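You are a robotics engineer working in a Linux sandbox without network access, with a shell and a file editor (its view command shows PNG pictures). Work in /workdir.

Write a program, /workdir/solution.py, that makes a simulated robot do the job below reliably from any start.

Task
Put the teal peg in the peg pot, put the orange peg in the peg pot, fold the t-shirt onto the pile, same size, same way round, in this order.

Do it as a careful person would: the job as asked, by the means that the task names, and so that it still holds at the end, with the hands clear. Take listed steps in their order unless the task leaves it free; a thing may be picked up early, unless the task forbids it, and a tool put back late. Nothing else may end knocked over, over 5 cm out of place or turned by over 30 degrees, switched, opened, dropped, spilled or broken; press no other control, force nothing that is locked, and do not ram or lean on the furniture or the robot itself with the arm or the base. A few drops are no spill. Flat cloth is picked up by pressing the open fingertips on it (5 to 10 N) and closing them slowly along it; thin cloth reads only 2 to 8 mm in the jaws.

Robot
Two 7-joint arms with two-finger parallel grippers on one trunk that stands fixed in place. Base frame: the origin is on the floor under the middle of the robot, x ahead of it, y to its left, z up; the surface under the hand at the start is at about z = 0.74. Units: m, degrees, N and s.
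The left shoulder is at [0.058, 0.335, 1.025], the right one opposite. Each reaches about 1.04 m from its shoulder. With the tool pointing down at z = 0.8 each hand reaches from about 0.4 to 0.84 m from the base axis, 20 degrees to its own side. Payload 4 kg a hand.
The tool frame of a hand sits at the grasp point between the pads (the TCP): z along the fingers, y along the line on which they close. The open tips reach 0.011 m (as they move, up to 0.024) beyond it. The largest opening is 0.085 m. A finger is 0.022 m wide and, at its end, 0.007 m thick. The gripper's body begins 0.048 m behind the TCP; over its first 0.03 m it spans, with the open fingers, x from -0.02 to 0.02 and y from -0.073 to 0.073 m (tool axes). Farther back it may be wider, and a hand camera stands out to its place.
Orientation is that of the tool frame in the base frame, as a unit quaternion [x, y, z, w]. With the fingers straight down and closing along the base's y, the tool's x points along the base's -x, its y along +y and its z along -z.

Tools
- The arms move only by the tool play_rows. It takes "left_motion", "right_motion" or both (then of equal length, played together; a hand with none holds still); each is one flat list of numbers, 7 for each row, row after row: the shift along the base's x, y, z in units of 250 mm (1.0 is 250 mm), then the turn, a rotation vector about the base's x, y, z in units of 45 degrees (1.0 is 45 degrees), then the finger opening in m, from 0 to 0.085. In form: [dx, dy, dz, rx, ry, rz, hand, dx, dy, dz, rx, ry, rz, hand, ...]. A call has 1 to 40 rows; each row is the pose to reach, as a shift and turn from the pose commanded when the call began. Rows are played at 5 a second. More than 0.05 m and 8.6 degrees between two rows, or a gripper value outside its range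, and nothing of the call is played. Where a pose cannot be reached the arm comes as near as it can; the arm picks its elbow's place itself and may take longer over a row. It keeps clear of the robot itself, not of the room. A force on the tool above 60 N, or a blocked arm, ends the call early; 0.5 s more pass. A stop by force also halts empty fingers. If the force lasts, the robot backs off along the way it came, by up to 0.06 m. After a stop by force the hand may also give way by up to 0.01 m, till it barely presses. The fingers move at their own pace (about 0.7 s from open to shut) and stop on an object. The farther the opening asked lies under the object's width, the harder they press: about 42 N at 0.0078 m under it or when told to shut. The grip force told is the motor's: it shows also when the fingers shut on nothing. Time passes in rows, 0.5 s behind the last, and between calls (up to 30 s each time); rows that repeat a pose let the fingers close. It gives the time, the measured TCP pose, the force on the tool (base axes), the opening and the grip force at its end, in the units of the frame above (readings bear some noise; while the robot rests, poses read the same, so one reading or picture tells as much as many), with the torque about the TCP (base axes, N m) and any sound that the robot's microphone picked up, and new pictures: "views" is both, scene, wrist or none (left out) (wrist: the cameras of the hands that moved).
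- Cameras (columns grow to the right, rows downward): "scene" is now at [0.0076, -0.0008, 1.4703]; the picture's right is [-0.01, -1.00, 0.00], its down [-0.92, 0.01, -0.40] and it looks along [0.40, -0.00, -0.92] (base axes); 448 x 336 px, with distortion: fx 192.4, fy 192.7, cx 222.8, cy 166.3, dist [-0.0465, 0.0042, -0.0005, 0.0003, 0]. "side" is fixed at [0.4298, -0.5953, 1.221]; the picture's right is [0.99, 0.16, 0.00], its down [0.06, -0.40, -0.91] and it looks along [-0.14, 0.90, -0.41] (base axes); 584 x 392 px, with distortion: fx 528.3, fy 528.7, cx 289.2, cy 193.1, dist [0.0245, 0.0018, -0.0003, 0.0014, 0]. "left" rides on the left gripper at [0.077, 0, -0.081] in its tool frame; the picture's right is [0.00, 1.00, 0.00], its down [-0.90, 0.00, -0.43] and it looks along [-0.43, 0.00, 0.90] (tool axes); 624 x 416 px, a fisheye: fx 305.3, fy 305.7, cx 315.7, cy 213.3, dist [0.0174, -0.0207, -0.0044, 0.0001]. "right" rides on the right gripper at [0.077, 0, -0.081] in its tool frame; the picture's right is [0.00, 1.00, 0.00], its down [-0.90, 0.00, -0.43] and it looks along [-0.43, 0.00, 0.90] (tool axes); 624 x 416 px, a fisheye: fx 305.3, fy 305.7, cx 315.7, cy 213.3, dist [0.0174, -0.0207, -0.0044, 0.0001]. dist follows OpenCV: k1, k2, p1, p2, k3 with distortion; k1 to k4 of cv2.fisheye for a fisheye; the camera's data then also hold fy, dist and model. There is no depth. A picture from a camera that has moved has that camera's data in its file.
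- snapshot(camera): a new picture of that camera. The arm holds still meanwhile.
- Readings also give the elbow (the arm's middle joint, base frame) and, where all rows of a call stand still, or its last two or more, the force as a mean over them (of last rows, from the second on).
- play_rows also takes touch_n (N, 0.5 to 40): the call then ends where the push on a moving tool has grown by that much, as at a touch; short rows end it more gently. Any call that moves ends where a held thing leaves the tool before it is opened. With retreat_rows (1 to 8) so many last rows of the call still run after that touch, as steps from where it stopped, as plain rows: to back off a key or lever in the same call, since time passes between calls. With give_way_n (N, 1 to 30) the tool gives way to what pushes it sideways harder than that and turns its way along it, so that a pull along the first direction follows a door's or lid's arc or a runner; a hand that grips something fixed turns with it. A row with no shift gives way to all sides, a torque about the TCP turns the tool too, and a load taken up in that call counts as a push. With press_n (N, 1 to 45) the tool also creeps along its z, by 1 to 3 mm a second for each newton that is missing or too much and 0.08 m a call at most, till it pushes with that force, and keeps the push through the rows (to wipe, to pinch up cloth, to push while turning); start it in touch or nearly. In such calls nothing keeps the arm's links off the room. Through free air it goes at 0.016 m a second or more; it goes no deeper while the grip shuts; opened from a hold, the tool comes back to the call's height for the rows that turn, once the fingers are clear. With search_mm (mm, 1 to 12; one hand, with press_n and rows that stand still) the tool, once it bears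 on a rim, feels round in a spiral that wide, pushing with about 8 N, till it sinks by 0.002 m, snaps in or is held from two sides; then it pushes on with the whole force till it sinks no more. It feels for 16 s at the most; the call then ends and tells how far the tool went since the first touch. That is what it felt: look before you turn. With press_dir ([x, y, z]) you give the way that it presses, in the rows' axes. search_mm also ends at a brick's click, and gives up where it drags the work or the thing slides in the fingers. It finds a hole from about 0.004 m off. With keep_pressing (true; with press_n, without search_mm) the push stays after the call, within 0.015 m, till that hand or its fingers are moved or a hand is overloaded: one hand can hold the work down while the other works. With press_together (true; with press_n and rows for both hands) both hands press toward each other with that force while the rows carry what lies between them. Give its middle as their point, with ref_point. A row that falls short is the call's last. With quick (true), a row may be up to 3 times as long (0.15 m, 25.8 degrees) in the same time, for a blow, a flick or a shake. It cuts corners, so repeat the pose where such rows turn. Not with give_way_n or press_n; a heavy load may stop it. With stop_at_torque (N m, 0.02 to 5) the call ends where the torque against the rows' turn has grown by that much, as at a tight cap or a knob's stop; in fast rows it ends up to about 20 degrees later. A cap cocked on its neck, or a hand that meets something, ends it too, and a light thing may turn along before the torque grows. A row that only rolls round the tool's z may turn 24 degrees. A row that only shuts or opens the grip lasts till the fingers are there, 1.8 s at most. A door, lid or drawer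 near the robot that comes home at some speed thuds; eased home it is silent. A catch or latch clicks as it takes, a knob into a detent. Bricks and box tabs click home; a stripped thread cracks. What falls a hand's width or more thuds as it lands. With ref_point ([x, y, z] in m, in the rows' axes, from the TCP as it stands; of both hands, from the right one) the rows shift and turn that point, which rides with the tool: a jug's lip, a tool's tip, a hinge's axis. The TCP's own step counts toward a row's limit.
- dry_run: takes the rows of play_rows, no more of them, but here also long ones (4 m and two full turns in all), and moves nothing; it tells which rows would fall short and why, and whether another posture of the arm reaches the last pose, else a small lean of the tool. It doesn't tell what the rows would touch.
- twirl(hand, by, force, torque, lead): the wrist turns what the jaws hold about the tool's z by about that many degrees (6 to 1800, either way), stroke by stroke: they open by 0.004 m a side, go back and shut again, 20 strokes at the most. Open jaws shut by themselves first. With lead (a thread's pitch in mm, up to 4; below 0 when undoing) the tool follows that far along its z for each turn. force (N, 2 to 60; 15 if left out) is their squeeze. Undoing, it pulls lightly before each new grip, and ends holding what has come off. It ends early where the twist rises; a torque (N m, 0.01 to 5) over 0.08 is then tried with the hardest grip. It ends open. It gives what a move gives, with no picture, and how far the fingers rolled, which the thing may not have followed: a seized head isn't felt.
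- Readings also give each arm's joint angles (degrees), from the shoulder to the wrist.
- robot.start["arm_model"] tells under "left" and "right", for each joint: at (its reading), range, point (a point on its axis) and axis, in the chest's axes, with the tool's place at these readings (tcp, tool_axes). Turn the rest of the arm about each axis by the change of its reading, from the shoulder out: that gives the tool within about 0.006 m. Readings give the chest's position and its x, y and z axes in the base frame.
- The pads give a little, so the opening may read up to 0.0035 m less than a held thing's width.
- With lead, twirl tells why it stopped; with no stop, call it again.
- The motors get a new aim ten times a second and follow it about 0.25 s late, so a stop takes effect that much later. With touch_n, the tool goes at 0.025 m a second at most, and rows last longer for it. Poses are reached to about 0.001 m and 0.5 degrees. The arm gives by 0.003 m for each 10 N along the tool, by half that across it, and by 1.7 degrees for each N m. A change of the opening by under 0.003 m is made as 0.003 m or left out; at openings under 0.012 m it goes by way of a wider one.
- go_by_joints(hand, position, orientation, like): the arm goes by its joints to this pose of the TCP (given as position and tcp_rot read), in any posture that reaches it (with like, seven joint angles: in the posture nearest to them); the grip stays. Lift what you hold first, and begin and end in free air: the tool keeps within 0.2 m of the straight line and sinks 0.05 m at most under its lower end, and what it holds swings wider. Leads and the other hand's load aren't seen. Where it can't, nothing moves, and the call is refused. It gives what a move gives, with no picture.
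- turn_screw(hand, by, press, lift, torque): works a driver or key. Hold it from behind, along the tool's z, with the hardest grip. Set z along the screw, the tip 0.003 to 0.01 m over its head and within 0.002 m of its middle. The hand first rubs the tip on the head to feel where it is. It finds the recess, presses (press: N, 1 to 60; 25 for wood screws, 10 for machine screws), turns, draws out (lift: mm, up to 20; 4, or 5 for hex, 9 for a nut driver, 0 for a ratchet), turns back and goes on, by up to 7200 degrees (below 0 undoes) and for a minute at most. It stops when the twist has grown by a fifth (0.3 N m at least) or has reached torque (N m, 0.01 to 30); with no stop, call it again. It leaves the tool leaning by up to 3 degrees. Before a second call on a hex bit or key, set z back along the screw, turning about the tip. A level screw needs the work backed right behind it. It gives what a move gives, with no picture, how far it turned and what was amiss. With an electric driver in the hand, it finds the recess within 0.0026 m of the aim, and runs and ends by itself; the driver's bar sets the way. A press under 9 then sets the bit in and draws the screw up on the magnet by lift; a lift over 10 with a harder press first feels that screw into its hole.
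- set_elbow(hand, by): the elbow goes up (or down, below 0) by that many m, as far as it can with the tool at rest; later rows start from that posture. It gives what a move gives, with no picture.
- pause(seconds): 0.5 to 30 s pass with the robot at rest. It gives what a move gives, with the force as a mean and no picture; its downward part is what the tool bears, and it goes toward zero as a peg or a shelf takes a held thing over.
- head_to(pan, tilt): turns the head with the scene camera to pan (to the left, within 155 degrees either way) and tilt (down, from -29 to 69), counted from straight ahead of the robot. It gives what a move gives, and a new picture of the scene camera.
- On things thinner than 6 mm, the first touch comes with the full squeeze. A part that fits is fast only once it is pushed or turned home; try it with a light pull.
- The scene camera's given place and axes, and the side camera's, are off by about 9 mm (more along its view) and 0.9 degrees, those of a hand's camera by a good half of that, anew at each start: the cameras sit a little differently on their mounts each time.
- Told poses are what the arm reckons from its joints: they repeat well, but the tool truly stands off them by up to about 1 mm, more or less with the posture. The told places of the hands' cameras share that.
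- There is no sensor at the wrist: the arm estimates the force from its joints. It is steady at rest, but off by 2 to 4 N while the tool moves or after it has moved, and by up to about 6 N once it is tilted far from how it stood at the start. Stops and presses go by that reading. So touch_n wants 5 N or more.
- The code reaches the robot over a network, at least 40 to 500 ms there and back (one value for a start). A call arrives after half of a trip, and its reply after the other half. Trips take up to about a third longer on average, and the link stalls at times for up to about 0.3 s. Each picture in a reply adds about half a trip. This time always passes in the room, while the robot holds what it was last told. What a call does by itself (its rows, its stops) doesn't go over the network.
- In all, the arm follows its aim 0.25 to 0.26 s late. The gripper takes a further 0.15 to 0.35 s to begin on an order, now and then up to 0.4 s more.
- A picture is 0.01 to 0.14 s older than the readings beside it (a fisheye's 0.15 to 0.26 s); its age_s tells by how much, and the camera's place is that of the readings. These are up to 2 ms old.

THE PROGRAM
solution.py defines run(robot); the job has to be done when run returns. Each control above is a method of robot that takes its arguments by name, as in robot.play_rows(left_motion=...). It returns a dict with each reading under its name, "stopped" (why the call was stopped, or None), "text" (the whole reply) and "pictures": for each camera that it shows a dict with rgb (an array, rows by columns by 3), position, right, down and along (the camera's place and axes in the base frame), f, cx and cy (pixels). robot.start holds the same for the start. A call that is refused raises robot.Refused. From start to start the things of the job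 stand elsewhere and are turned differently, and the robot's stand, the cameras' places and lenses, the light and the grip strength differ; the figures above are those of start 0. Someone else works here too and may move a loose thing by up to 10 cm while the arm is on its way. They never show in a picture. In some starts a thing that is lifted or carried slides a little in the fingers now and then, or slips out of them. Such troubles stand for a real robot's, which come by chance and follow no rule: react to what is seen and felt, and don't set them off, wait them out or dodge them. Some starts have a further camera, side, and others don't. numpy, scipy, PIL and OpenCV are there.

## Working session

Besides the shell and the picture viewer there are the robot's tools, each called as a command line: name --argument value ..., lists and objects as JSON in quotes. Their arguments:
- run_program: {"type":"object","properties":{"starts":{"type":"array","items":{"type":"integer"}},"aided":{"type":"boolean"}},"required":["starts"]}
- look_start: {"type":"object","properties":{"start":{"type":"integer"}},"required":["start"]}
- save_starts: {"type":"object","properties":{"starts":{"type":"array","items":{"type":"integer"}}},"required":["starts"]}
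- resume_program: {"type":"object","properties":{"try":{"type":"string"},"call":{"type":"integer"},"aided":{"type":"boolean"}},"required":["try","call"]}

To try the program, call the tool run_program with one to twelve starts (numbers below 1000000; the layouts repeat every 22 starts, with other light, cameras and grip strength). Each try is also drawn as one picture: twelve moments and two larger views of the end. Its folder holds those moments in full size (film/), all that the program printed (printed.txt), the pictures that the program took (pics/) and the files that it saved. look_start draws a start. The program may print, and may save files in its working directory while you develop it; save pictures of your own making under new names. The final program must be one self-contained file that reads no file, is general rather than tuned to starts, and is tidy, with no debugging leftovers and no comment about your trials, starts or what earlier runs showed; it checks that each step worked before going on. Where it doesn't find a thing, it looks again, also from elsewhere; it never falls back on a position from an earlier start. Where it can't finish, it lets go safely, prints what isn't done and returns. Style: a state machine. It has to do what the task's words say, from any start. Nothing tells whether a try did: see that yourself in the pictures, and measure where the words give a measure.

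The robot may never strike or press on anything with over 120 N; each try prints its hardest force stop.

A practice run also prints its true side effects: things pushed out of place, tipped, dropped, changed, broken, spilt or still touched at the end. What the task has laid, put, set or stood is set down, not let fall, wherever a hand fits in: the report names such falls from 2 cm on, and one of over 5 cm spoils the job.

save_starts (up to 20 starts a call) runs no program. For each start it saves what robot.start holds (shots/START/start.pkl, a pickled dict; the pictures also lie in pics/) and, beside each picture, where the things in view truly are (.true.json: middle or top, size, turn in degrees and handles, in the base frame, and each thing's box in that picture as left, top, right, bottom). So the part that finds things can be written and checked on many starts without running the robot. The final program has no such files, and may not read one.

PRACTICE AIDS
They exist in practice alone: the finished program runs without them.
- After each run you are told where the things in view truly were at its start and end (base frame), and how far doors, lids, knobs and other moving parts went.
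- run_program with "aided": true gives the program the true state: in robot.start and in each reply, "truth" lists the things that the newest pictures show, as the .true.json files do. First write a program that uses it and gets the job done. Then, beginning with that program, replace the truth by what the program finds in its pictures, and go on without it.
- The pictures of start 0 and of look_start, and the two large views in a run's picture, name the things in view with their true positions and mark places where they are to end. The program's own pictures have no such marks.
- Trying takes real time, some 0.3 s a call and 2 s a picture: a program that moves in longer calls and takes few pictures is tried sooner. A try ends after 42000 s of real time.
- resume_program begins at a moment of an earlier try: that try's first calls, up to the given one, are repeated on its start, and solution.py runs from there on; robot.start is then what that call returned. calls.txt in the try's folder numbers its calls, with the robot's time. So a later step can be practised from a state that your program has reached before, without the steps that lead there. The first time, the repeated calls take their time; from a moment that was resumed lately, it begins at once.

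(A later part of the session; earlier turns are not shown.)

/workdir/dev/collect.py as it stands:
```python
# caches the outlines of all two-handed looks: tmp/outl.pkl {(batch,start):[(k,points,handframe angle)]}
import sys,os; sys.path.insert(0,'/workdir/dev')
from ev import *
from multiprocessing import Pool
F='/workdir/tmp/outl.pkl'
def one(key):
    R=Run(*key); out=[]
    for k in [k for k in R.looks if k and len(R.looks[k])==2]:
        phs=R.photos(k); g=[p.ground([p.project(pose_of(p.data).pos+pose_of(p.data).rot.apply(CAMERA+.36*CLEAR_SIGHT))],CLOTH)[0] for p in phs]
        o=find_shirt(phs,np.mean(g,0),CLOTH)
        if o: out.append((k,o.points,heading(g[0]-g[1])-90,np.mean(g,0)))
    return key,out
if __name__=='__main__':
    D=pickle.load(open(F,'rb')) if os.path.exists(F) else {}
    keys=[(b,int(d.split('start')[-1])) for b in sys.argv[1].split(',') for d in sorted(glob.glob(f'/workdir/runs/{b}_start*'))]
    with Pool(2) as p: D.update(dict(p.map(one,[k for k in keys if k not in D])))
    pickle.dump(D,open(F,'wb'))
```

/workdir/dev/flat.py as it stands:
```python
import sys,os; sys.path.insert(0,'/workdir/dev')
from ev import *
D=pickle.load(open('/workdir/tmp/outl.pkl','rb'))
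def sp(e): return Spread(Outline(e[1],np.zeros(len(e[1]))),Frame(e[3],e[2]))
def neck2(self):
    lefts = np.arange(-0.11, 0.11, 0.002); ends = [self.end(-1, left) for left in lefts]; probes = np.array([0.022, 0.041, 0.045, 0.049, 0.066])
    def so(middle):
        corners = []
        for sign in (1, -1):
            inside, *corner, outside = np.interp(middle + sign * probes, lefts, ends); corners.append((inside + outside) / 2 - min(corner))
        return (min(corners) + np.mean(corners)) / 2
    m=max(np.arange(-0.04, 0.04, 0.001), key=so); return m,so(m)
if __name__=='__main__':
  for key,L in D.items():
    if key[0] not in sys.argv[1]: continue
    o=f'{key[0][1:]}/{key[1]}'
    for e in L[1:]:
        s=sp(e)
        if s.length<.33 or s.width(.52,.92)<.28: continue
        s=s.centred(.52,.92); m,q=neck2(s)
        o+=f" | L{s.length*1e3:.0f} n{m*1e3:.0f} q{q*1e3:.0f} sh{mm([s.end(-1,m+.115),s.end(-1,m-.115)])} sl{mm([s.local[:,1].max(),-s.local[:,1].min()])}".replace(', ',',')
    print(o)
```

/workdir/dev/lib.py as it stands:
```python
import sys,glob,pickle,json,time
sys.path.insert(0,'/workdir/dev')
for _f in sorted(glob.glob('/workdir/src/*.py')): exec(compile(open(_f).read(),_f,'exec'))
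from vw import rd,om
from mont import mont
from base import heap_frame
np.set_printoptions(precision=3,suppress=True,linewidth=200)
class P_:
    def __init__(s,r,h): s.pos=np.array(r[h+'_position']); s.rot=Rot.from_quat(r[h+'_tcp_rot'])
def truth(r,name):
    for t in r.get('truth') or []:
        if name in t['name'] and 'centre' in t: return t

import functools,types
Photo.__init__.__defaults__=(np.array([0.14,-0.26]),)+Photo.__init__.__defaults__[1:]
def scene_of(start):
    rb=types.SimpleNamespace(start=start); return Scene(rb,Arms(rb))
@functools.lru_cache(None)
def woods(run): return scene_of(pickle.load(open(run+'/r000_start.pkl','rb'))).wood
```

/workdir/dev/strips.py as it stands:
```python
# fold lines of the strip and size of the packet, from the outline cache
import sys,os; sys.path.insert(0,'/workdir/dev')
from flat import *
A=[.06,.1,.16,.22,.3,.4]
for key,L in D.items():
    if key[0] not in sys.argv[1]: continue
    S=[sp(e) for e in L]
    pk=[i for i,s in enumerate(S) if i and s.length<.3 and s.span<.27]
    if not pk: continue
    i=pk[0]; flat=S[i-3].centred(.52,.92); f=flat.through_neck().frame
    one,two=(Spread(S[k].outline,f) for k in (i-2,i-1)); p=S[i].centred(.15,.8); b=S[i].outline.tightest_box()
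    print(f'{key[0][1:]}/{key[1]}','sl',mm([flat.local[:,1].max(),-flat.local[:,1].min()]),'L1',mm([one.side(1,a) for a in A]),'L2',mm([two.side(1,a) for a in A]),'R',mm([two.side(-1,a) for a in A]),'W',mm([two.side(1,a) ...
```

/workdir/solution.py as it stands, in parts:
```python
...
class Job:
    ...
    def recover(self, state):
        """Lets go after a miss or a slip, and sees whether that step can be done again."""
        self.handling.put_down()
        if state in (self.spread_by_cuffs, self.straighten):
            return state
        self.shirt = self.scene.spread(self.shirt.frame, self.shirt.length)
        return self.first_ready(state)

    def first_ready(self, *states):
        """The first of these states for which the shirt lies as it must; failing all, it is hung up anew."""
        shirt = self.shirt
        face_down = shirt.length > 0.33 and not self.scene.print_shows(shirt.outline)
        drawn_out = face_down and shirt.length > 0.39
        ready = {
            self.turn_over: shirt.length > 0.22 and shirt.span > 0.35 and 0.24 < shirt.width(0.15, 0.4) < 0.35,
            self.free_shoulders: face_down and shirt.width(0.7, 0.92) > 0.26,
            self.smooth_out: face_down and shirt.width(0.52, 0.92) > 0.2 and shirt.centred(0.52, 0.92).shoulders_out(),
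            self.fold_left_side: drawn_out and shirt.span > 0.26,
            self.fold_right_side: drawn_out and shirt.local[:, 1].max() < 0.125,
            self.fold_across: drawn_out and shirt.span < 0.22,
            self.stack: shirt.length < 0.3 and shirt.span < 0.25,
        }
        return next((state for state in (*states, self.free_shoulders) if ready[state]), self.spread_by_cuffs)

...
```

run_program --starts '[200,204,210,311,326,317,320,328,318,329,319,313]' --aided true

```text
start 200: the program ran to its end; ended at 355 s after 112 calls; force stops 0; side effects: none; picture: runs/019_start200/film.png
truly, at the start (base frame, m): teal peg middle [0.346, 0.082, 0.748], turned 167.0 degrees; peg pot top [0.616, 0.165, 0.75], turned -85.0 degrees; orange peg middle [0.478, 0.106, 0.754], turned -52.0 degrees; yellow t-shirt middle [0.473, -0.146, 0.775], its own corners (two of the hem, then the upper outer ends) [[0.427, -0.145, 0.743], [0.466, -0.157, 0.741], [0.507, -0.224, 0.741], [0.468, -0.042, 0.741]], the middle of its top edge [0.527, -0.139, 0.746], 20% lying open; peg mat middle [0.552, 0.159, 0.743], turned -85.0 degrees; peg pot middle [0.616, 0.165, 0.766], turned -85.0 degrees
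truly, at the end (base frame, m): teal peg middle [0.616, 0.187, 0.758], turned -175.0 degrees; peg pot top [0.616, 0.165, 0.75], turned -85.0 degrees; orange peg middle [0.619, 0.144, 0.758], turned 3.0 degrees; yellow t-shirt middle [0.491, -0.565, 0.807], its own corners (two of the hem, then the upper outer ends) [[0.57, -0.567, 0.8], [0.553, -0.614, 0.804], [0.507, -0.535, 0.799], [0.496, -0.55, 0.805]], the middle of its top edge [0.598, -0.604, 0.792], 25% lying open; folded blue t-shirt middle [0.499, -0.565, 0.78], turned -111.0 degrees; folded green t-shirt middle [0.508, -0.562, 0.759], turned -113.0 degrees; clothes board middle [0.506, -0.563, 0.744], turned -112.0 degrees

start 204: the program ran to its end; ended at 314 s after 104 calls; force stops 0; side effects: none; picture: runs/019_start204/film.png
truly, at the start (base frame, m): teal peg middle [0.403, 0.175, 0.754], turned 16.0 degrees; peg pot top [0.51, 0.222, 0.75], turned -96.0 degrees; orange peg middle [0.261, 0.206, 0.748], turned 77.0 degrees; yellow t-shirt middle [0.442, -0.054, 0.775], its own corners (two of the hem, then the upper outer ends) [[0.398, -0.04, 0.743], [0.433, -0.063, 0.741], [0.454, -0.138, 0.741], [0.466, 0.048, 0.741]], the middle of its top edge [0.497, -0.062, 0.746], 21% lying open; peg pot middle [0.51, 0.222, 0.766], turned -96.0 degrees; peg mat middle [0.445, 0.228, 0.743], turned -96.0 degrees; boot dryer key middle [0.886, 0.64, 0.93], slid to -0.0 (shut 0.0, open 0.004)
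truly, at the end (base frame, m): teal peg middle [0.514, 0.242, 0.758], turned -4.0 degrees; peg pot top [0.51, 0.222, 0.75], turned -96.0 degrees; orange peg middle [0.51, 0.205, 0.758], turned -8.0 degrees; yellow t-shirt middle [0.502, -0.494, 0.805], its own corners (two of the hem, then the upper outer ends) [[0.582, -0.509, 0.796], [0.563, -0.531, 0.801], [0.517, -0.453, 0.8], [0.51, -0.512, 0.808]], the middle of its top edge [0.607, -0.521, 0.792], 25% lying open; folded blue t-shirt middle [0.507, -0.496, 0.78], turned -111.0 degrees; folded green t-shirt middle [0.517, -0.493, 0.759], turned -114.0 degrees; clothes board middle [0.514, -0.494, 0.744], turned -112.0 degrees; peg mat middle [0.445, 0.228, 0.743], turned -96.0 degrees
truly, parts that move: boot dryer key slides from 0 (shut) to 4 (open) mm: -0 at the start, -0 to -0 on the way, -0 at the end

start 210: the program ran to its end; ended at 426 s after 148 calls; force stops 0; side effects: none; picture: runs/019_start210/film.png
truly, at the start (base frame, m): teal peg middle [0.521, 0.165, 0.751], turned 37.0 degrees; peg pot top [0.741, 0.161, 0.75], turned -107.0 degrees; orange peg middle [0.607, 0.12, 0.753], turned 81.0 degrees; yellow t-shirt middle [0.653, -0.033, 0.775], its own corners (two of the hem, then the upper outer ends) [[0.607, -0.036, 0.743], [0.648, -0.045, 0.741], [0.695, -0.108, 0.741], [0.639, 0.07, 0.741]], the middle of its top edge [0.707, -0.022, 0.746], 21% lying open; peg mat middle [0.679, 0.18, 0.743], turned -107.0 degrees
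truly, at the end (base frame, m): teal peg middle [0.749, 0.177, 0.758], turned -16.0 degrees; peg pot top [0.742, 0.161, 0.75], turned -107.0 degrees; orange peg middle [0.736, 0.139, 0.758], turned -16.0 degrees; yellow t-shirt middle [0.764, -0.52, 0.805], its own corners (two of the hem, then the upper outer ends) [[0.822, -0.492, 0.799], [0.824, -0.529, 0.809], [0.757, -0.497, 0.807], [0.834, -0.529, 0.814]], the middle of its top edge [0.871, -0.491, 0.793], 26% lying open

start 311: the program ran to its end; ended at 550 s after 176 calls; force stops 0; side effects: none; picture: runs/019_start311/film.png
truly, at the start (base frame, m): teal peg middle [0.359, 0.001, 0.754], turned 110.0 degrees; peg pot top [0.52, 0.089, 0.75], turned -85.0 degrees; orange peg middle [0.418, 0.08, 0.754], turned -91.0 degrees; yellow t-shirt middle [0.365, -0.263, 0.775], its own corners (two of the hem, then the upper outer ends) [[0.319, -0.264, 0.743], [0.359, -0.275, 0.741], [0.404, -0.339, 0.741], [0.355, -0.159, 0.741]], the middle of its top edge [0.419, -0.254, 0.746], 20% lying open; peg pot middle [0.52, 0.089, 0.766], turned -85.0 degrees; peg mat middle [0.455, 0.083, 0.743], turned -85.0 degrees
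truly, at the end (base frame, m): teal peg middle [0.52, 0.109, 0.758], turned -177.0 degrees; peg pot top [0.52, 0.089, 0.75], turned -85.0 degrees; orange peg middle [0.525, 0.066, 0.758], turned 5.0 degrees; yellow t-shirt middle [0.338, -0.618, 0.807], its own corners (two of the hem, then the upper outer ends) [[0.421, -0.602, 0.8], [0.415, -0.635, 0.805], [0.329, -0.624, 0.796], [0.333, -0.609, 0.816]], the middle of its top edge [0.449, -0.606, 0.792], 23% lying open; folded blue t-shirt middle [0.35, -0.618, 0.78], turned -89.0 degrees; folded green t-shirt middle [0.36, -0.614, 0.759], turned -92.0 degrees; clothes board middle [0.355, -0.613, 0.744], turned -90.0 degrees

start 326: the program ran to its end; ended at 362 s after 117 calls; force stops 0; side effects: none; picture: runs/019_start326/film.png
truly, at the start (base frame, m): teal peg middle [0.412, 0.047, 0.751], turned 37.0 degrees; peg pot top [0.308, 0.103, 0.748], turned 166.0 degrees; orange peg middle [0.474, 0.105, 0.754], turned -25.0 degrees; yellow t-shirt middle [0.477, -0.161, 0.775], its own corners (two of the hem, then the upper outer ends) [[0.431, -0.165, 0.743], [0.472, -0.173, 0.741], [0.52, -0.235, 0.741], [0.462, -0.058, 0.741]], the middle of its top edge [0.531, -0.149, 0.746], 21% lying open; peg mat middle [0.473, 0.132, 0.743], turned -106.0 degrees; peg pot middle [0.307, 0.103, 0.764], turned 166.0 degrees; folded blue t-shirt middle [0.42, -0.558, 0.78], turned -101.0 degrees; folded green t-shirt middle [0.43, -0.559, 0.759], turned -104.0 degrees
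truly, at the end (base frame, m): teal peg middle [0.292, 0.098, 0.755], turned -105.0 degrees; peg pot top [0.312, 0.1, 0.748], turned 163.0 degrees; orange peg middle [0.331, 0.092, 0.758], turned -108.0 degrees; yellow t-shirt middle [0.412, -0.561, 0.806], its own corners (two of the hem, then the upper outer ends) [[0.489, -0.547, 0.799], [0.481, -0.584, 0.801], [0.454, -0.52, 0.8], [0.413, -0.577, 0.814]], the middle of its top edge [0.516, -0.577, 0.792], 24% lying open; folded blue t-shirt middle [0.421, -0.558, 0.78], turned -101.0 degrees; folded green t-shirt middle [0.43, -0.559, 0.759], turned -104.0 degrees; clothes board middle [0.427, -0.554, 0.744], turned -103.0 degrees

start 317: the program ran to its end; ended at 380 s after 118 calls; force stops 0; side effects: none; picture: runs/019_start317/film.png
truly, at the start (base frame, m): teal peg middle [0.589, 0.119, 0.754], turned -25.0 degrees; peg pot top [0.718, 0.106, 0.75], turned -87.0 degrees; orange peg middle [0.456, 0.129, 0.748], turned -166.0 degrees; yellow t-shirt middle [0.685, -0.176, 0.775], its own corners (two of the hem, then the upper outer ends) [[0.64, -0.189, 0.743], [0.682, -0.189, 0.741], [0.742, -0.239, 0.741], [0.648, -0.078, 0.741]], the middle of its top edge [0.735, -0.153, 0.746], 21% lying open; peg mat middle [0.653, 0.102, 0.743], turned -87.0 degrees; peg pot middle [0.718, 0.106, 0.766], turned -87.0 degrees
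truly, at the end (base frame, m): teal peg middle [0.72, 0.125, 0.758], turned 1.0 degrees; peg pot top [0.718, 0.106, 0.75], turned -87.0 degrees; orange peg middle [0.721, 0.086, 0.758], turned -176.0 degrees; yellow t-shirt middle [0.642, -0.548, 0.806], its own corners (two of the hem, then the upper outer ends) [[0.712, -0.505, 0.799], [0.723, -0.534, 0.805], [0.634, -0.547, 0.797], [0.65, -0.573, 0.807]], the middle of its top edge [0.756, -0.536, 0.796], 24% lying open; folded blue t-shirt middle [0.651, -0.544, 0.78], turned -82.0 degrees; folded green t-shirt middle [0.663, -0.533, 0.759], turned -84.0 degrees; clothes board middle [0.656, -0.539, 0.744], turned -83.0 degrees

start 320: the program ran to its end; ended at 372 s after 120 calls; force stops 0; side effects: none; picture: runs/019_start320/film.png
truly, at the start (base frame, m): teal peg middle [0.521, 0.165, 0.751], turned 37.0 degrees; peg pot top [0.741, 0.161, 0.75], turned -107.0 degrees; orange peg middle [0.607, 0.12, 0.753], turned 81.0 degrees; yellow t-shirt middle [0.653, -0.033, 0.775], its own corners (two of the hem, then the upper outer ends) [[0.607, -0.036, 0.743], [0.648, -0.045, 0.741], [0.695, -0.108, 0.741], [0.639, 0.07, 0.741]], the middle of its top edge [0.707, -0.022, 0.746], 21% lying open; peg mat middle [0.679, 0.18, 0.743], turned -107.0 degrees; peg pot middle [0.741, 0.161, 0.766], turned -107.0 degrees
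truly, at the end (base frame, m): teal peg middle [0.748, 0.177, 0.758], turned -16.0 degrees; peg pot top [0.741, 0.161, 0.75], turned -107.0 degrees; orange peg middle [0.734, 0.139, 0.758], turned -16.0 degrees; yellow t-shirt middle [0.78, -0.535, 0.805], its own corners (two of the hem, then the upper outer ends) [[0.853, -0.511, 0.807], [0.841, -0.528, 0.803], [0.791, -0.577, 0.8], [0.813, -0.561, 0.807]], the middle of its top edge [0.886, -0.49, 0.792], 25% lying open

start 328: the program ran to its end; ended at 340 s after 118 calls; force stops 0; side effects: none; picture: runs/019_start328/film.png
truly, at the start (base frame, m): teal peg middle [0.593, 0.146, 0.754], turned 137.0 degrees; peg pot top [0.725, 0.173, 0.75], turned -106.0 degrees; orange peg middle [0.455, 0.146, 0.748], turned -58.0 degrees; yellow t-shirt middle [0.626, -0.208, 0.775], its own corners (two of the hem, then the upper outer ends) [[0.581, -0.22, 0.743], [0.623, -0.221, 0.741], [0.682, -0.272, 0.741], [0.591, -0.109, 0.741]], the middle of its top edge [0.676, -0.186, 0.747], 20% lying open; peg mat middle [0.662, 0.191, 0.743], turned -106.0 degrees; peg pot middle [0.725, 0.173, 0.766], turned -106.0 degrees
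truly, at the end (base frame, m): teal peg middle [0.733, 0.191, 0.758], turned 165.0 degrees; peg pot top [0.725, 0.173, 0.75], turned -106.0 degrees; orange peg middle [0.72, 0.154, 0.758], turned -17.0 degrees; yellow t-shirt middle [0.687, -0.521, 0.806], its own corners (two of the hem, then the upper outer ends) [[0.756, -0.512, 0.801], [0.747, -0.537, 0.805], [0.703, -0.519, 0.803], [0.696, -0.561, 0.803]], the middle of its top edge [0.781, -0.556, 0.792], 24% lying open; folded blue t-shirt middle [0.698, -0.53, 0.78], turned -106.0 degrees

start 318: the program ran to its end; ended at 402 s after 119 calls; force stops 0; side effects: none; picture: runs/019_start318/film.png
truly, at the start (base frame, m): teal peg middle [0.47, 0.166, 0.748], turned -97.0 degrees; peg pot top [0.722, 0.18, 0.75], turned -93.0 degrees; orange peg middle [0.6, 0.158, 0.754], turned -3.0 degrees; yellow t-shirt middle [0.631, -0.176, 0.775], its own corners (two of the hem, then the upper outer ends) [[0.589, -0.194, 0.743], [0.63, -0.189, 0.741], [0.695, -0.233, 0.741], [0.584, -0.083, 0.741]], the middle of its top edge [0.679, -0.148, 0.746], 21% lying open; peg mat middle [0.658, 0.184, 0.743], turned -93.0 degrees; peg pot middle [0.722, 0.18, 0.766], turned -93.0 degrees
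truly, at the end (base frame, m): teal peg middle [0.723, 0.201, 0.758], turned 177.0 degrees; peg pot top [0.723, 0.18, 0.75], turned -93.0 degrees; orange peg middle [0.726, 0.16, 0.758], turned -3.0 degrees; yellow t-shirt middle [0.586, -0.547, 0.808], its own corners (two of the hem, then the upper outer ends) [[0.656, -0.487, 0.801], [0.675, -0.513, 0.803], [0.566, -0.549, 0.8], [0.586, -0.538, 0.819]], the middle of its top edge [0.683, -0.514, 0.808], 22% lying open; folded blue t-shirt middle [0.592, -0.532, 0.78], turned -63.0 degrees; folded green t-shirt middle [0.599, -0.528, 0.759], turned -66.0 degrees; clothes board middle [0.595, -0.526, 0.744], turned -64.0 degrees

start 329: the program ran to its end; ended at 387 s after 120 calls; force stops 0; side effects: none; picture: runs/019_start329/film.png
truly, at the start (base frame, m): teal peg middle [0.519, 0.437, 0.748], turned -60.0 degrees; peg pot top [0.712, 0.611, 0.75], turned -83.0 degrees; orange peg middle [0.624, 0.519, 0.753], turned -47.0 degrees; yellow t-shirt middle [0.648, 0.234, 0.775], its own corners (two of the hem, then the upper outer ends) [[0.603, 0.224, 0.743], [0.644, 0.222, 0.741], [0.701, 0.167, 0.741], [0.618, 0.334, 0.741]], the middle of its top edge [0.7, 0.254, 0.746], 20% lying open; folded blue t-shirt middle [0.563, -0.138, 0.78], turned -61.0 degrees; folded green t-shirt middle [0.569, -0.133, 0.759], turned -64.0 degrees; clothes board middle [0.565, -0.131, 0.744], turned -62.0 degrees
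truly, at the end (base frame, m): teal peg middle [0.712, 0.633, 0.758], turned -172.0 degrees; peg pot top [0.712, 0.611, 0.75], turned -83.0 degrees; orange peg middle [0.718, 0.592, 0.758], turned 6.0 degrees; yellow t-shirt middle [0.545, -0.146, 0.81], its own corners (two of the hem, then the upper outer ends) [[0.601, -0.1, 0.804], [0.607, -0.149, 0.803], [0.565, -0.119, 0.817], [0.522, -0.126, 0.807]], the middle of its top edge [0.615, -0.088, 0.792], 23% lying open; peg mat middle [0.647, 0.602, 0.743], turned -83.0 degrees

start 319: the program ran to its end; ended at 406 s after 133 calls; force stops 0; side effects: none; picture: runs/019_start319/film.png
truly, at the start (base frame, m): teal peg middle [0.318, -0.009, 0.748], turned 2.0 degrees; peg pot top [0.572, 0.084, 0.75], turned -110.0 degrees; orange peg middle [0.447, 0.032, 0.752], turned -118.0 degrees; yellow t-shirt middle [0.503, -0.225, 0.775], its own corners (two of the hem, then the upper outer ends) [[0.458, -0.238, 0.743], [0.5, -0.238, 0.741], [0.559, -0.289, 0.741], [0.467, -0.127, 0.741]], the middle of its top edge [0.553, -0.202, 0.746], 21% lying open; peg mat middle [0.511, 0.106, 0.743], turned -110.0 degrees; peg pot middle [0.572, 0.084, 0.766], turned -110.0 degrees
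truly, at the end (base frame, m): teal peg middle [0.58, 0.104, 0.758], turned -20.0 degrees; peg pot top [0.572, 0.084, 0.75], turned -110.0 degrees; orange peg middle [0.566, 0.065, 0.758], turned 158.0 degrees; yellow t-shirt middle [0.512, -0.657, 0.805], its own corners (two of the hem, then the upper outer ends) [[0.59, -0.653, 0.801], [0.572, -0.695, 0.804], [0.509, -0.659, 0.803], [0.515, -0.674, 0.812]], the middle of its top edge [0.621, -0.695, 0.792], 25% lying open; folded blue t-shirt middle [0.517, -0.668, 0.78], turned -114.0 degrees; folded green t-shirt middle [0.526, -0.664, 0.759], turned -117.0 degrees; clothes board middle [0.523, -0.666, 0.744], turned -116.0 degrees

start 313: the program ran to its end; ended at 369 s after 126 calls; force stops 0; side effects: none; picture: runs/019_start313/film.png
truly, at the start (base frame, m): teal peg middle [0.309, 0.285, 0.748], turned -93.0 degrees; peg pot top [0.547, 0.261, 0.75], turned -101.0 degrees; orange peg middle [0.424, 0.214, 0.754], turned -83.0 degrees; yellow t-shirt middle [0.495, 0.035, 0.775], its own corners (two of the hem, then the upper outer ends) [[0.451, 0.047, 0.743], [0.486, 0.026, 0.741], [0.511, -0.049, 0.741], [0.515, 0.138, 0.741]], the middle of its top edge [0.55, 0.029, 0.746], 20% lying open; peg mat middle [0.483, 0.273, 0.743], turned -101.0 degrees; peg pot middle [0.547, 0.261, 0.766], turned -101.0 degrees; folded blue t-shirt middle [0.512, -0.376, 0.78], turned -75.0 degrees; folded green t-shirt middle [0.522, -0.363, 0.759], turned -78.0 degrees; clothes board middle [0.516, -0.37, 0.744], turned -77.0 degrees
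truly, at the end (base frame, m): teal peg middle [0.543, 0.289, 0.776], turned 167.0 degrees; peg pot top [0.548, 0.263, 0.75], turned -102.0 degrees; orange peg middle [0.546, 0.249, 0.758], turned -13.0 degrees; yellow t-shirt middle [0.501, -0.377, 0.806], its own corners (two of the hem, then the upper outer ends) [[0.558, -0.338, 0.803], [0.581, -0.386, 0.804], [0.511, -0.397, 0.795], [0.525, -0.407, 0.815]], the middle of its top edge [0.597, -0.35, 0.792], 24% lying open; folded blue t-shirt middle [0.512, -0.376, 0.78], turned -75.0 degrees; folded green t-shirt middle [0.522, -0.363, 0.759], turned -78.0 degrees; clothes board middle [0.516, -0.37, 0.744], turned -77.0 degrees; peg mat middle [0.485, 0.276, 0.743], turned -101.0 degrees; peg pot middle [0.548, 0.263, 0.766], turned -102.0 degrees
```

```bash
cd /workdir; cp old/solution_017.py solution.py; for n in 200 204 210 311 326 317 320 328 318 329 319 313; do echo "$n: $(grep '^==' runs/019_start$n/log.txt | cut -c4-24 | sed 's/put_//; s/_peg//; s/spread_by_//; s/fold_//; s/_side//; s/smooth_out/smooth/; s/free_shoulders/FREE/; s/survey//' | tr '\n' ' ') | $(cat runs/019_start$n/printed.txt | tr '\n' ' ' | cut -c1-150)"; done; python dev/ev.py 019 "[200,204,210,311,326,317,320,328,318,329,319,313]" 6
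```

```text
200:  teal orange cuffs turn_over smooth smooth smooth left right across stack straighten finish  | 
204:  teal orange cuffs turn_over smooth smooth left right across stack straighten finish  | 
210:  teal orange cuffs turn_over smooth left right across stack RECOVER ['    c = CNT stack straighten RECOVER ['    c = CNT straighten straighten finish  | 
311:  teal orange orange orange cuffs turn_over smooth FREE smooth FREE smooth FREE smooth left right across stack straighten finish  | 
326:  teal orange cuffs turn_over smooth FREE smooth left right across stack straighten finish  | 
317:  teal orange cuffs turn_over smooth FREE smooth smooth left right across stack straighten finish  | 
320:  teal orange cuffs turn_over smooth FREE smooth left right across stack straighten finish  | 
328:  teal orange cuffs turn_over smooth FREE smooth left right across stack straighten finish  | 
318:  teal orange cuffs turn_over smooth FREE smooth smooth left right across stack straighten finish  | 
329:  teal orange cuffs turn_over smooth FREE smooth smooth left right across stack straighten finish  | 
319:  teal orange cuffs turn_over smooth FREE smooth smooth left right across stack straighten straighten finish  | 
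313:  teal orange cuffs turn_over smooth FREE smooth smooth left right across stack straighten finish  | 
200 looks 8 pile [219, 181] size [222, 184] overhang back/collar [-4, 6] right/left [3, 0] fill 0.87
204 looks 7 pile [218, 179] size [224, 199] overhang back/collar [0, 6] right/left [6, 14] fill 0.81
210 looks 7 pile [217, 178] size [218, 200] overhang back/collar [23, -21] right/left [-9, 31] fill 0.82
210 looks 7 pile [217, 178] size [217, 195] overhang back/collar [14, -14] right/left [-32, 48] fill 0.83
210 looks 7 pile [217, 178] size [218, 194] overhang back/collar [13, -12] right/left [5, 11] fill 0.84
311 looks 12 pile [216, 180] size [222, 176] overhang back/collar [2, 4] right/left [-3, -1] fill 0.87
326 looks 8 pile [220, 182] size [222, 182] overhang back/collar [0, 2] right/left [3, -3] fill 0.86
317 looks 9 pile [217, 179] size [228, 176] overhang back/collar [1, 10] right/left [1, -3] fill 0.85
320 looks 8 pile [218, 179] size [230, 195] overhang back/collar [1, 11] right/left [14, 2] fill 0.77
328 looks 8 pile [218, 179] size [224, 177] overhang back/collar [6, 1] right/left [-10, 7] fill 0.83
318 looks 9 pile [216, 180] size [214, 173] overhang back/collar [-2, -1] right/left [5, -12] fill 0.86
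329 looks 9 pile [218, 181] size [201, 200] overhang back/collar [5, -22] right/left [2, 17] fill 0.81
319 looks 9 pile [218, 181] size [239, 181] overhang back/collar [7, 14] right/left [-13, 13] fill 0.83
319 looks 9 pile [218, 181] size [237, 190] overhang back/collar [7, 12] right/left [-3, 12] fill 0.8
313 looks 9 pile [219, 181] size [222, 185] overhang back/collar [7, -4] right/left [0, 4] fill 0.86
```

View /workdir/tmp/a.png

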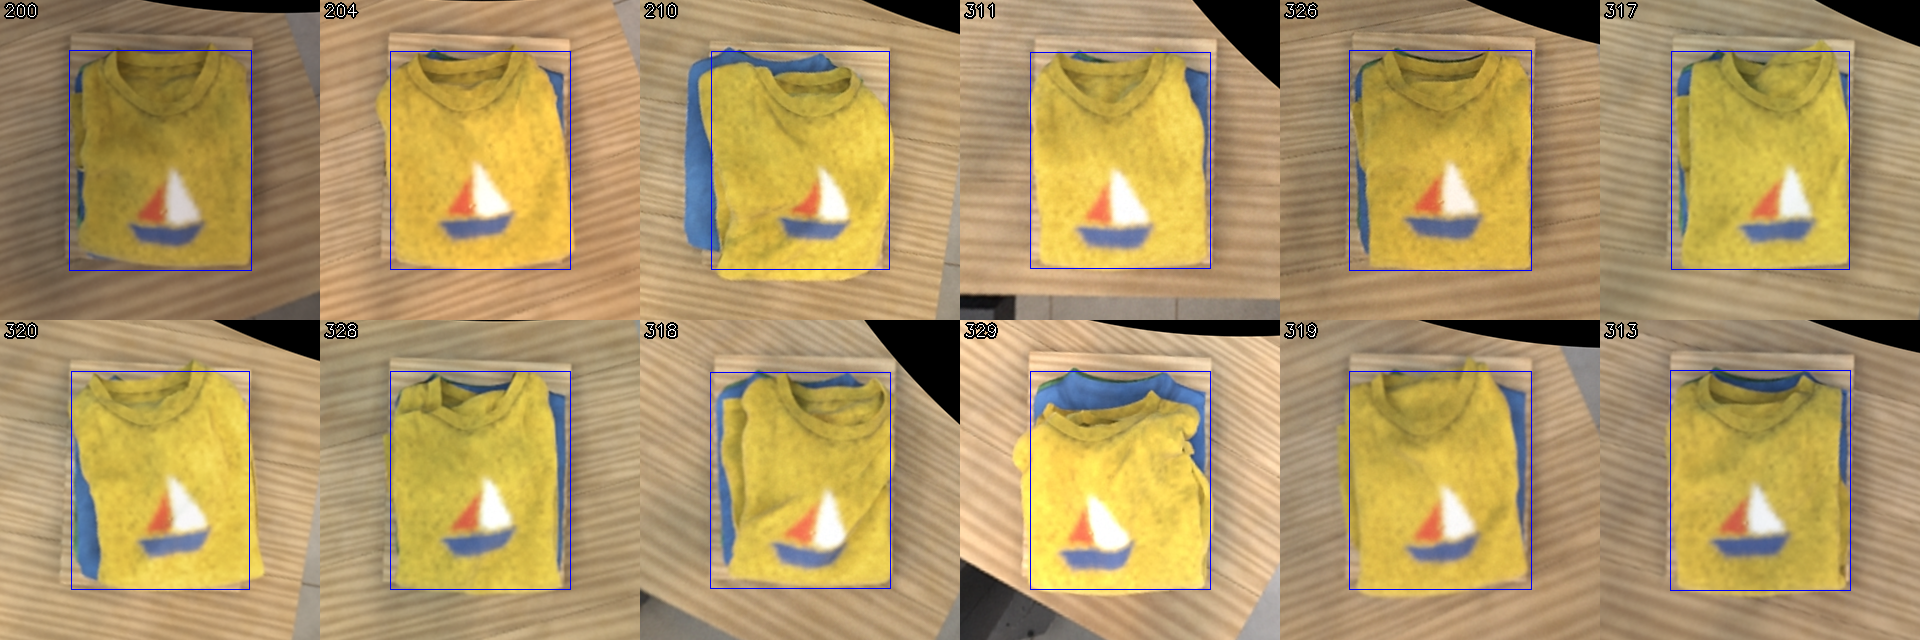

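```bash
cd /workdir; python dev/collect.py 019; python dev/flat.py 019 | cut -c1-330; python dev/strips.py 019 | sed 's/, /,/g'; python dev/ev.py 019 "[311,329]" 7 all
```

```text
19/200 | L445 n18 q5 sh[51,31] sl[203,209] | L441 n0 q13 sh[35,36] sl[189,233] | L440 n-3 q11 sh[33,41] sl[186,235] | L438 n-3 q10 sh[33,41] sl[186,235]
19/204 | L447 n3 q9 sh[38,42] sl[233,214] | L433 n2 q12 sh[33,36] sl[201,230] | L433 n-2 q11 sh[29,36] sl[222,228]
19/210 | L453 n4 q9 sh[43,41] sl[214,176] | L439 n-14 q8 sh[22,28] sl[232,228]
19/311 | L430 n-6 q12 sh[39,37] sl[241,233] | L438 n2 q8 sh[39,28] sl[222,198] | L445 n11 q7 sh[39,24] sl[201,203] | L437 n-13 q3 sh[28,39] sl[214,203] | L446 n-1 q3 sh[29,30] sl[204,200] | L442 n3 q4 sh[35,32] sl[218,214] | L445 n0 q4 sh[33,27] sl[207,203] | L441 n6 q5 sh[39,29] sl[214,210]
19/313 | L461 n-6 q10 sh[15,51] sl[206,215] | L453 n9 q9 sh[24,38] sl[202,228] | L461 n-6 q8 sh[17,46] sl[198,196] | L456 n-6 q8 sh[19,48] sl[216,211] | L459 n-12 q5 sh[20,56] sl[235,217]
19/317 | L446 n8 q12 sh[44,38] sl[229,220] | L435 n-3 q9 sh[28,43] sl[205,187] | L453 n-3 q12 sh[33,41] sl[198,197] | L441 n1 q10 sh[32,34] sl[211,210] | L440 n-1 q9 sh[33,35] sl[200,212]
19/318 | L439 n6 q8 sh[39,29] sl[213,228] | L436 n4 q9 sh[35,29] sl[212,240] | L444 n-5 q8 sh[31,32] sl[212,200] | L433 n-6 q7 sh[36,32] sl[216,207] | L437 n2 q7 sh[38,33] sl[219,209]
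19/319 | L433 n27 q8 sh[66,32] sl[192,188] | L429 n-2 q8 sh[24,35] sl[210,222] | L449 n7 q8 sh[32,26] sl[210,208] | L446 n6 q7 sh[35,30] sl[226,207] | L439 n4 q8 sh[34,29] sl[219,209]
19/320 | L451 n-11 q10 sh[25,43] sl[240,193] | L446 n-5 q11 sh[27,37] sl[216,237] | L449 n-4 q10 sh[25,33] sl[192,207] | L441 n-8 q10 sh[30,34] sl[241,210]
19/326 | L451 n-4 q11 sh[36,35] sl[233,236] | L448 n-1 q9 sh[43,34] sl[213,239] | L451 n-5 q8 sh[29,33] sl[209,198] | L444 n-3 q8 sh[37,33] sl[229,246]
19/328 | L448 n-8 q10 sh[32,42] sl[243,220] | L436 n-2 q9 sh[36,36] sl[246,213] | L447 n0 q7 sh[36,30] sl[173,209] | L440 n-5 q7 sh[32,34] sl[232,218]
19/329 | L455 n22 q12 sh[73,30] sl[209,206] | L432 n0 q13 sh[33,30] sl[238,222] | L451 n2 q12 sh[35,31] sl[191,215] | L440 n0 q8 sh[35,30] sl[213,216] | L436 n3 q7 sh[32,28] sl[208,224]
19/200 sl [186,235] L1 [86,90,90,90,89,84] L2 [85,88,87,86,85,83] R [84,85,84,84,83,83] W [169,174,171,171,168,166] pk [233,175,172,175]
19/204 sl [222,228] L1 [92,91,89,91,91,86] L2 [93,90,87,89,90,83] R [83,85,80,82,83,81] W [176,176,167,171,173,164] pk [221,180,177,180]
19/210 sl [232,228] L1 [90,89,83,79,74,62] L2 [91,90,84,81,79,77] R [77,81,87,87,88,84] W [168,171,171,169,168,160] pk [256,194,178,198]
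19/311 sl [214,210] L1 [90,91,87,84,81,68] L2 [86,86,80,80,79,77] R [82,86,87,84,79,64] W [168,172,167,164,158,141] pk [231,169,164,169]
19/313 sl [235,217] L1 [89,86,81,80,82,79] L2 [88,84,81,77,75,70] R [80,80,83,86,90,94] W [168,165,164,163,164,163] pk [259,180,174,181]
19/317 sl [200,212] L1 [85,89,89,90,84,68] L2 [87,90,89,89,86,76] R [66,69,68,71,71,72] W [153,159,157,160,157,148] pk [229,166,159,165]
19/318 sl [219,209] L1 [79,80,78,79,81,86] L2 [80,80,77,75,77,81] R [76,84,86,88,87,87] W [156,164,162,163,164,167] pk [218,174,169,173]
19/319 sl [219,209] L1 [83,82,82,84,83,74] L2 [80,80,79,79,85,86] R [80,83,83,81,80,69] W [160,163,162,160,165,155] pk [233,177,175,176]
19/320 sl [241,210] L1 [89,92,89,90,86,75] L2 [85,87,82,82,84,81] R [93,90,90,90,88,79] W [178,177,172,172,172,160] pk [241,183,177,181]
19/326 sl [229,246] L1 [79,76,76,76,77,71] L2 [77,74,72,71,75,76] R [86,89,94,94,93,87] W [163,163,166,165,168,163] pk [240,173,169,172]
19/328 sl [232,218] L1 [86,88,88,89,86,74] L2 [86,88,86,87,87,85] R [79,79,79,78,75,67] W [164,167,165,165,162,152] pk [238,171,167,171]
19/329 sl [208,224] L1 [71,75,79,81,78,59] L2 [74,78,81,86,87,82] R [101,101,96,90,83,69] W [175,179,176,175,171,151] pk [240,192,185,192]
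```

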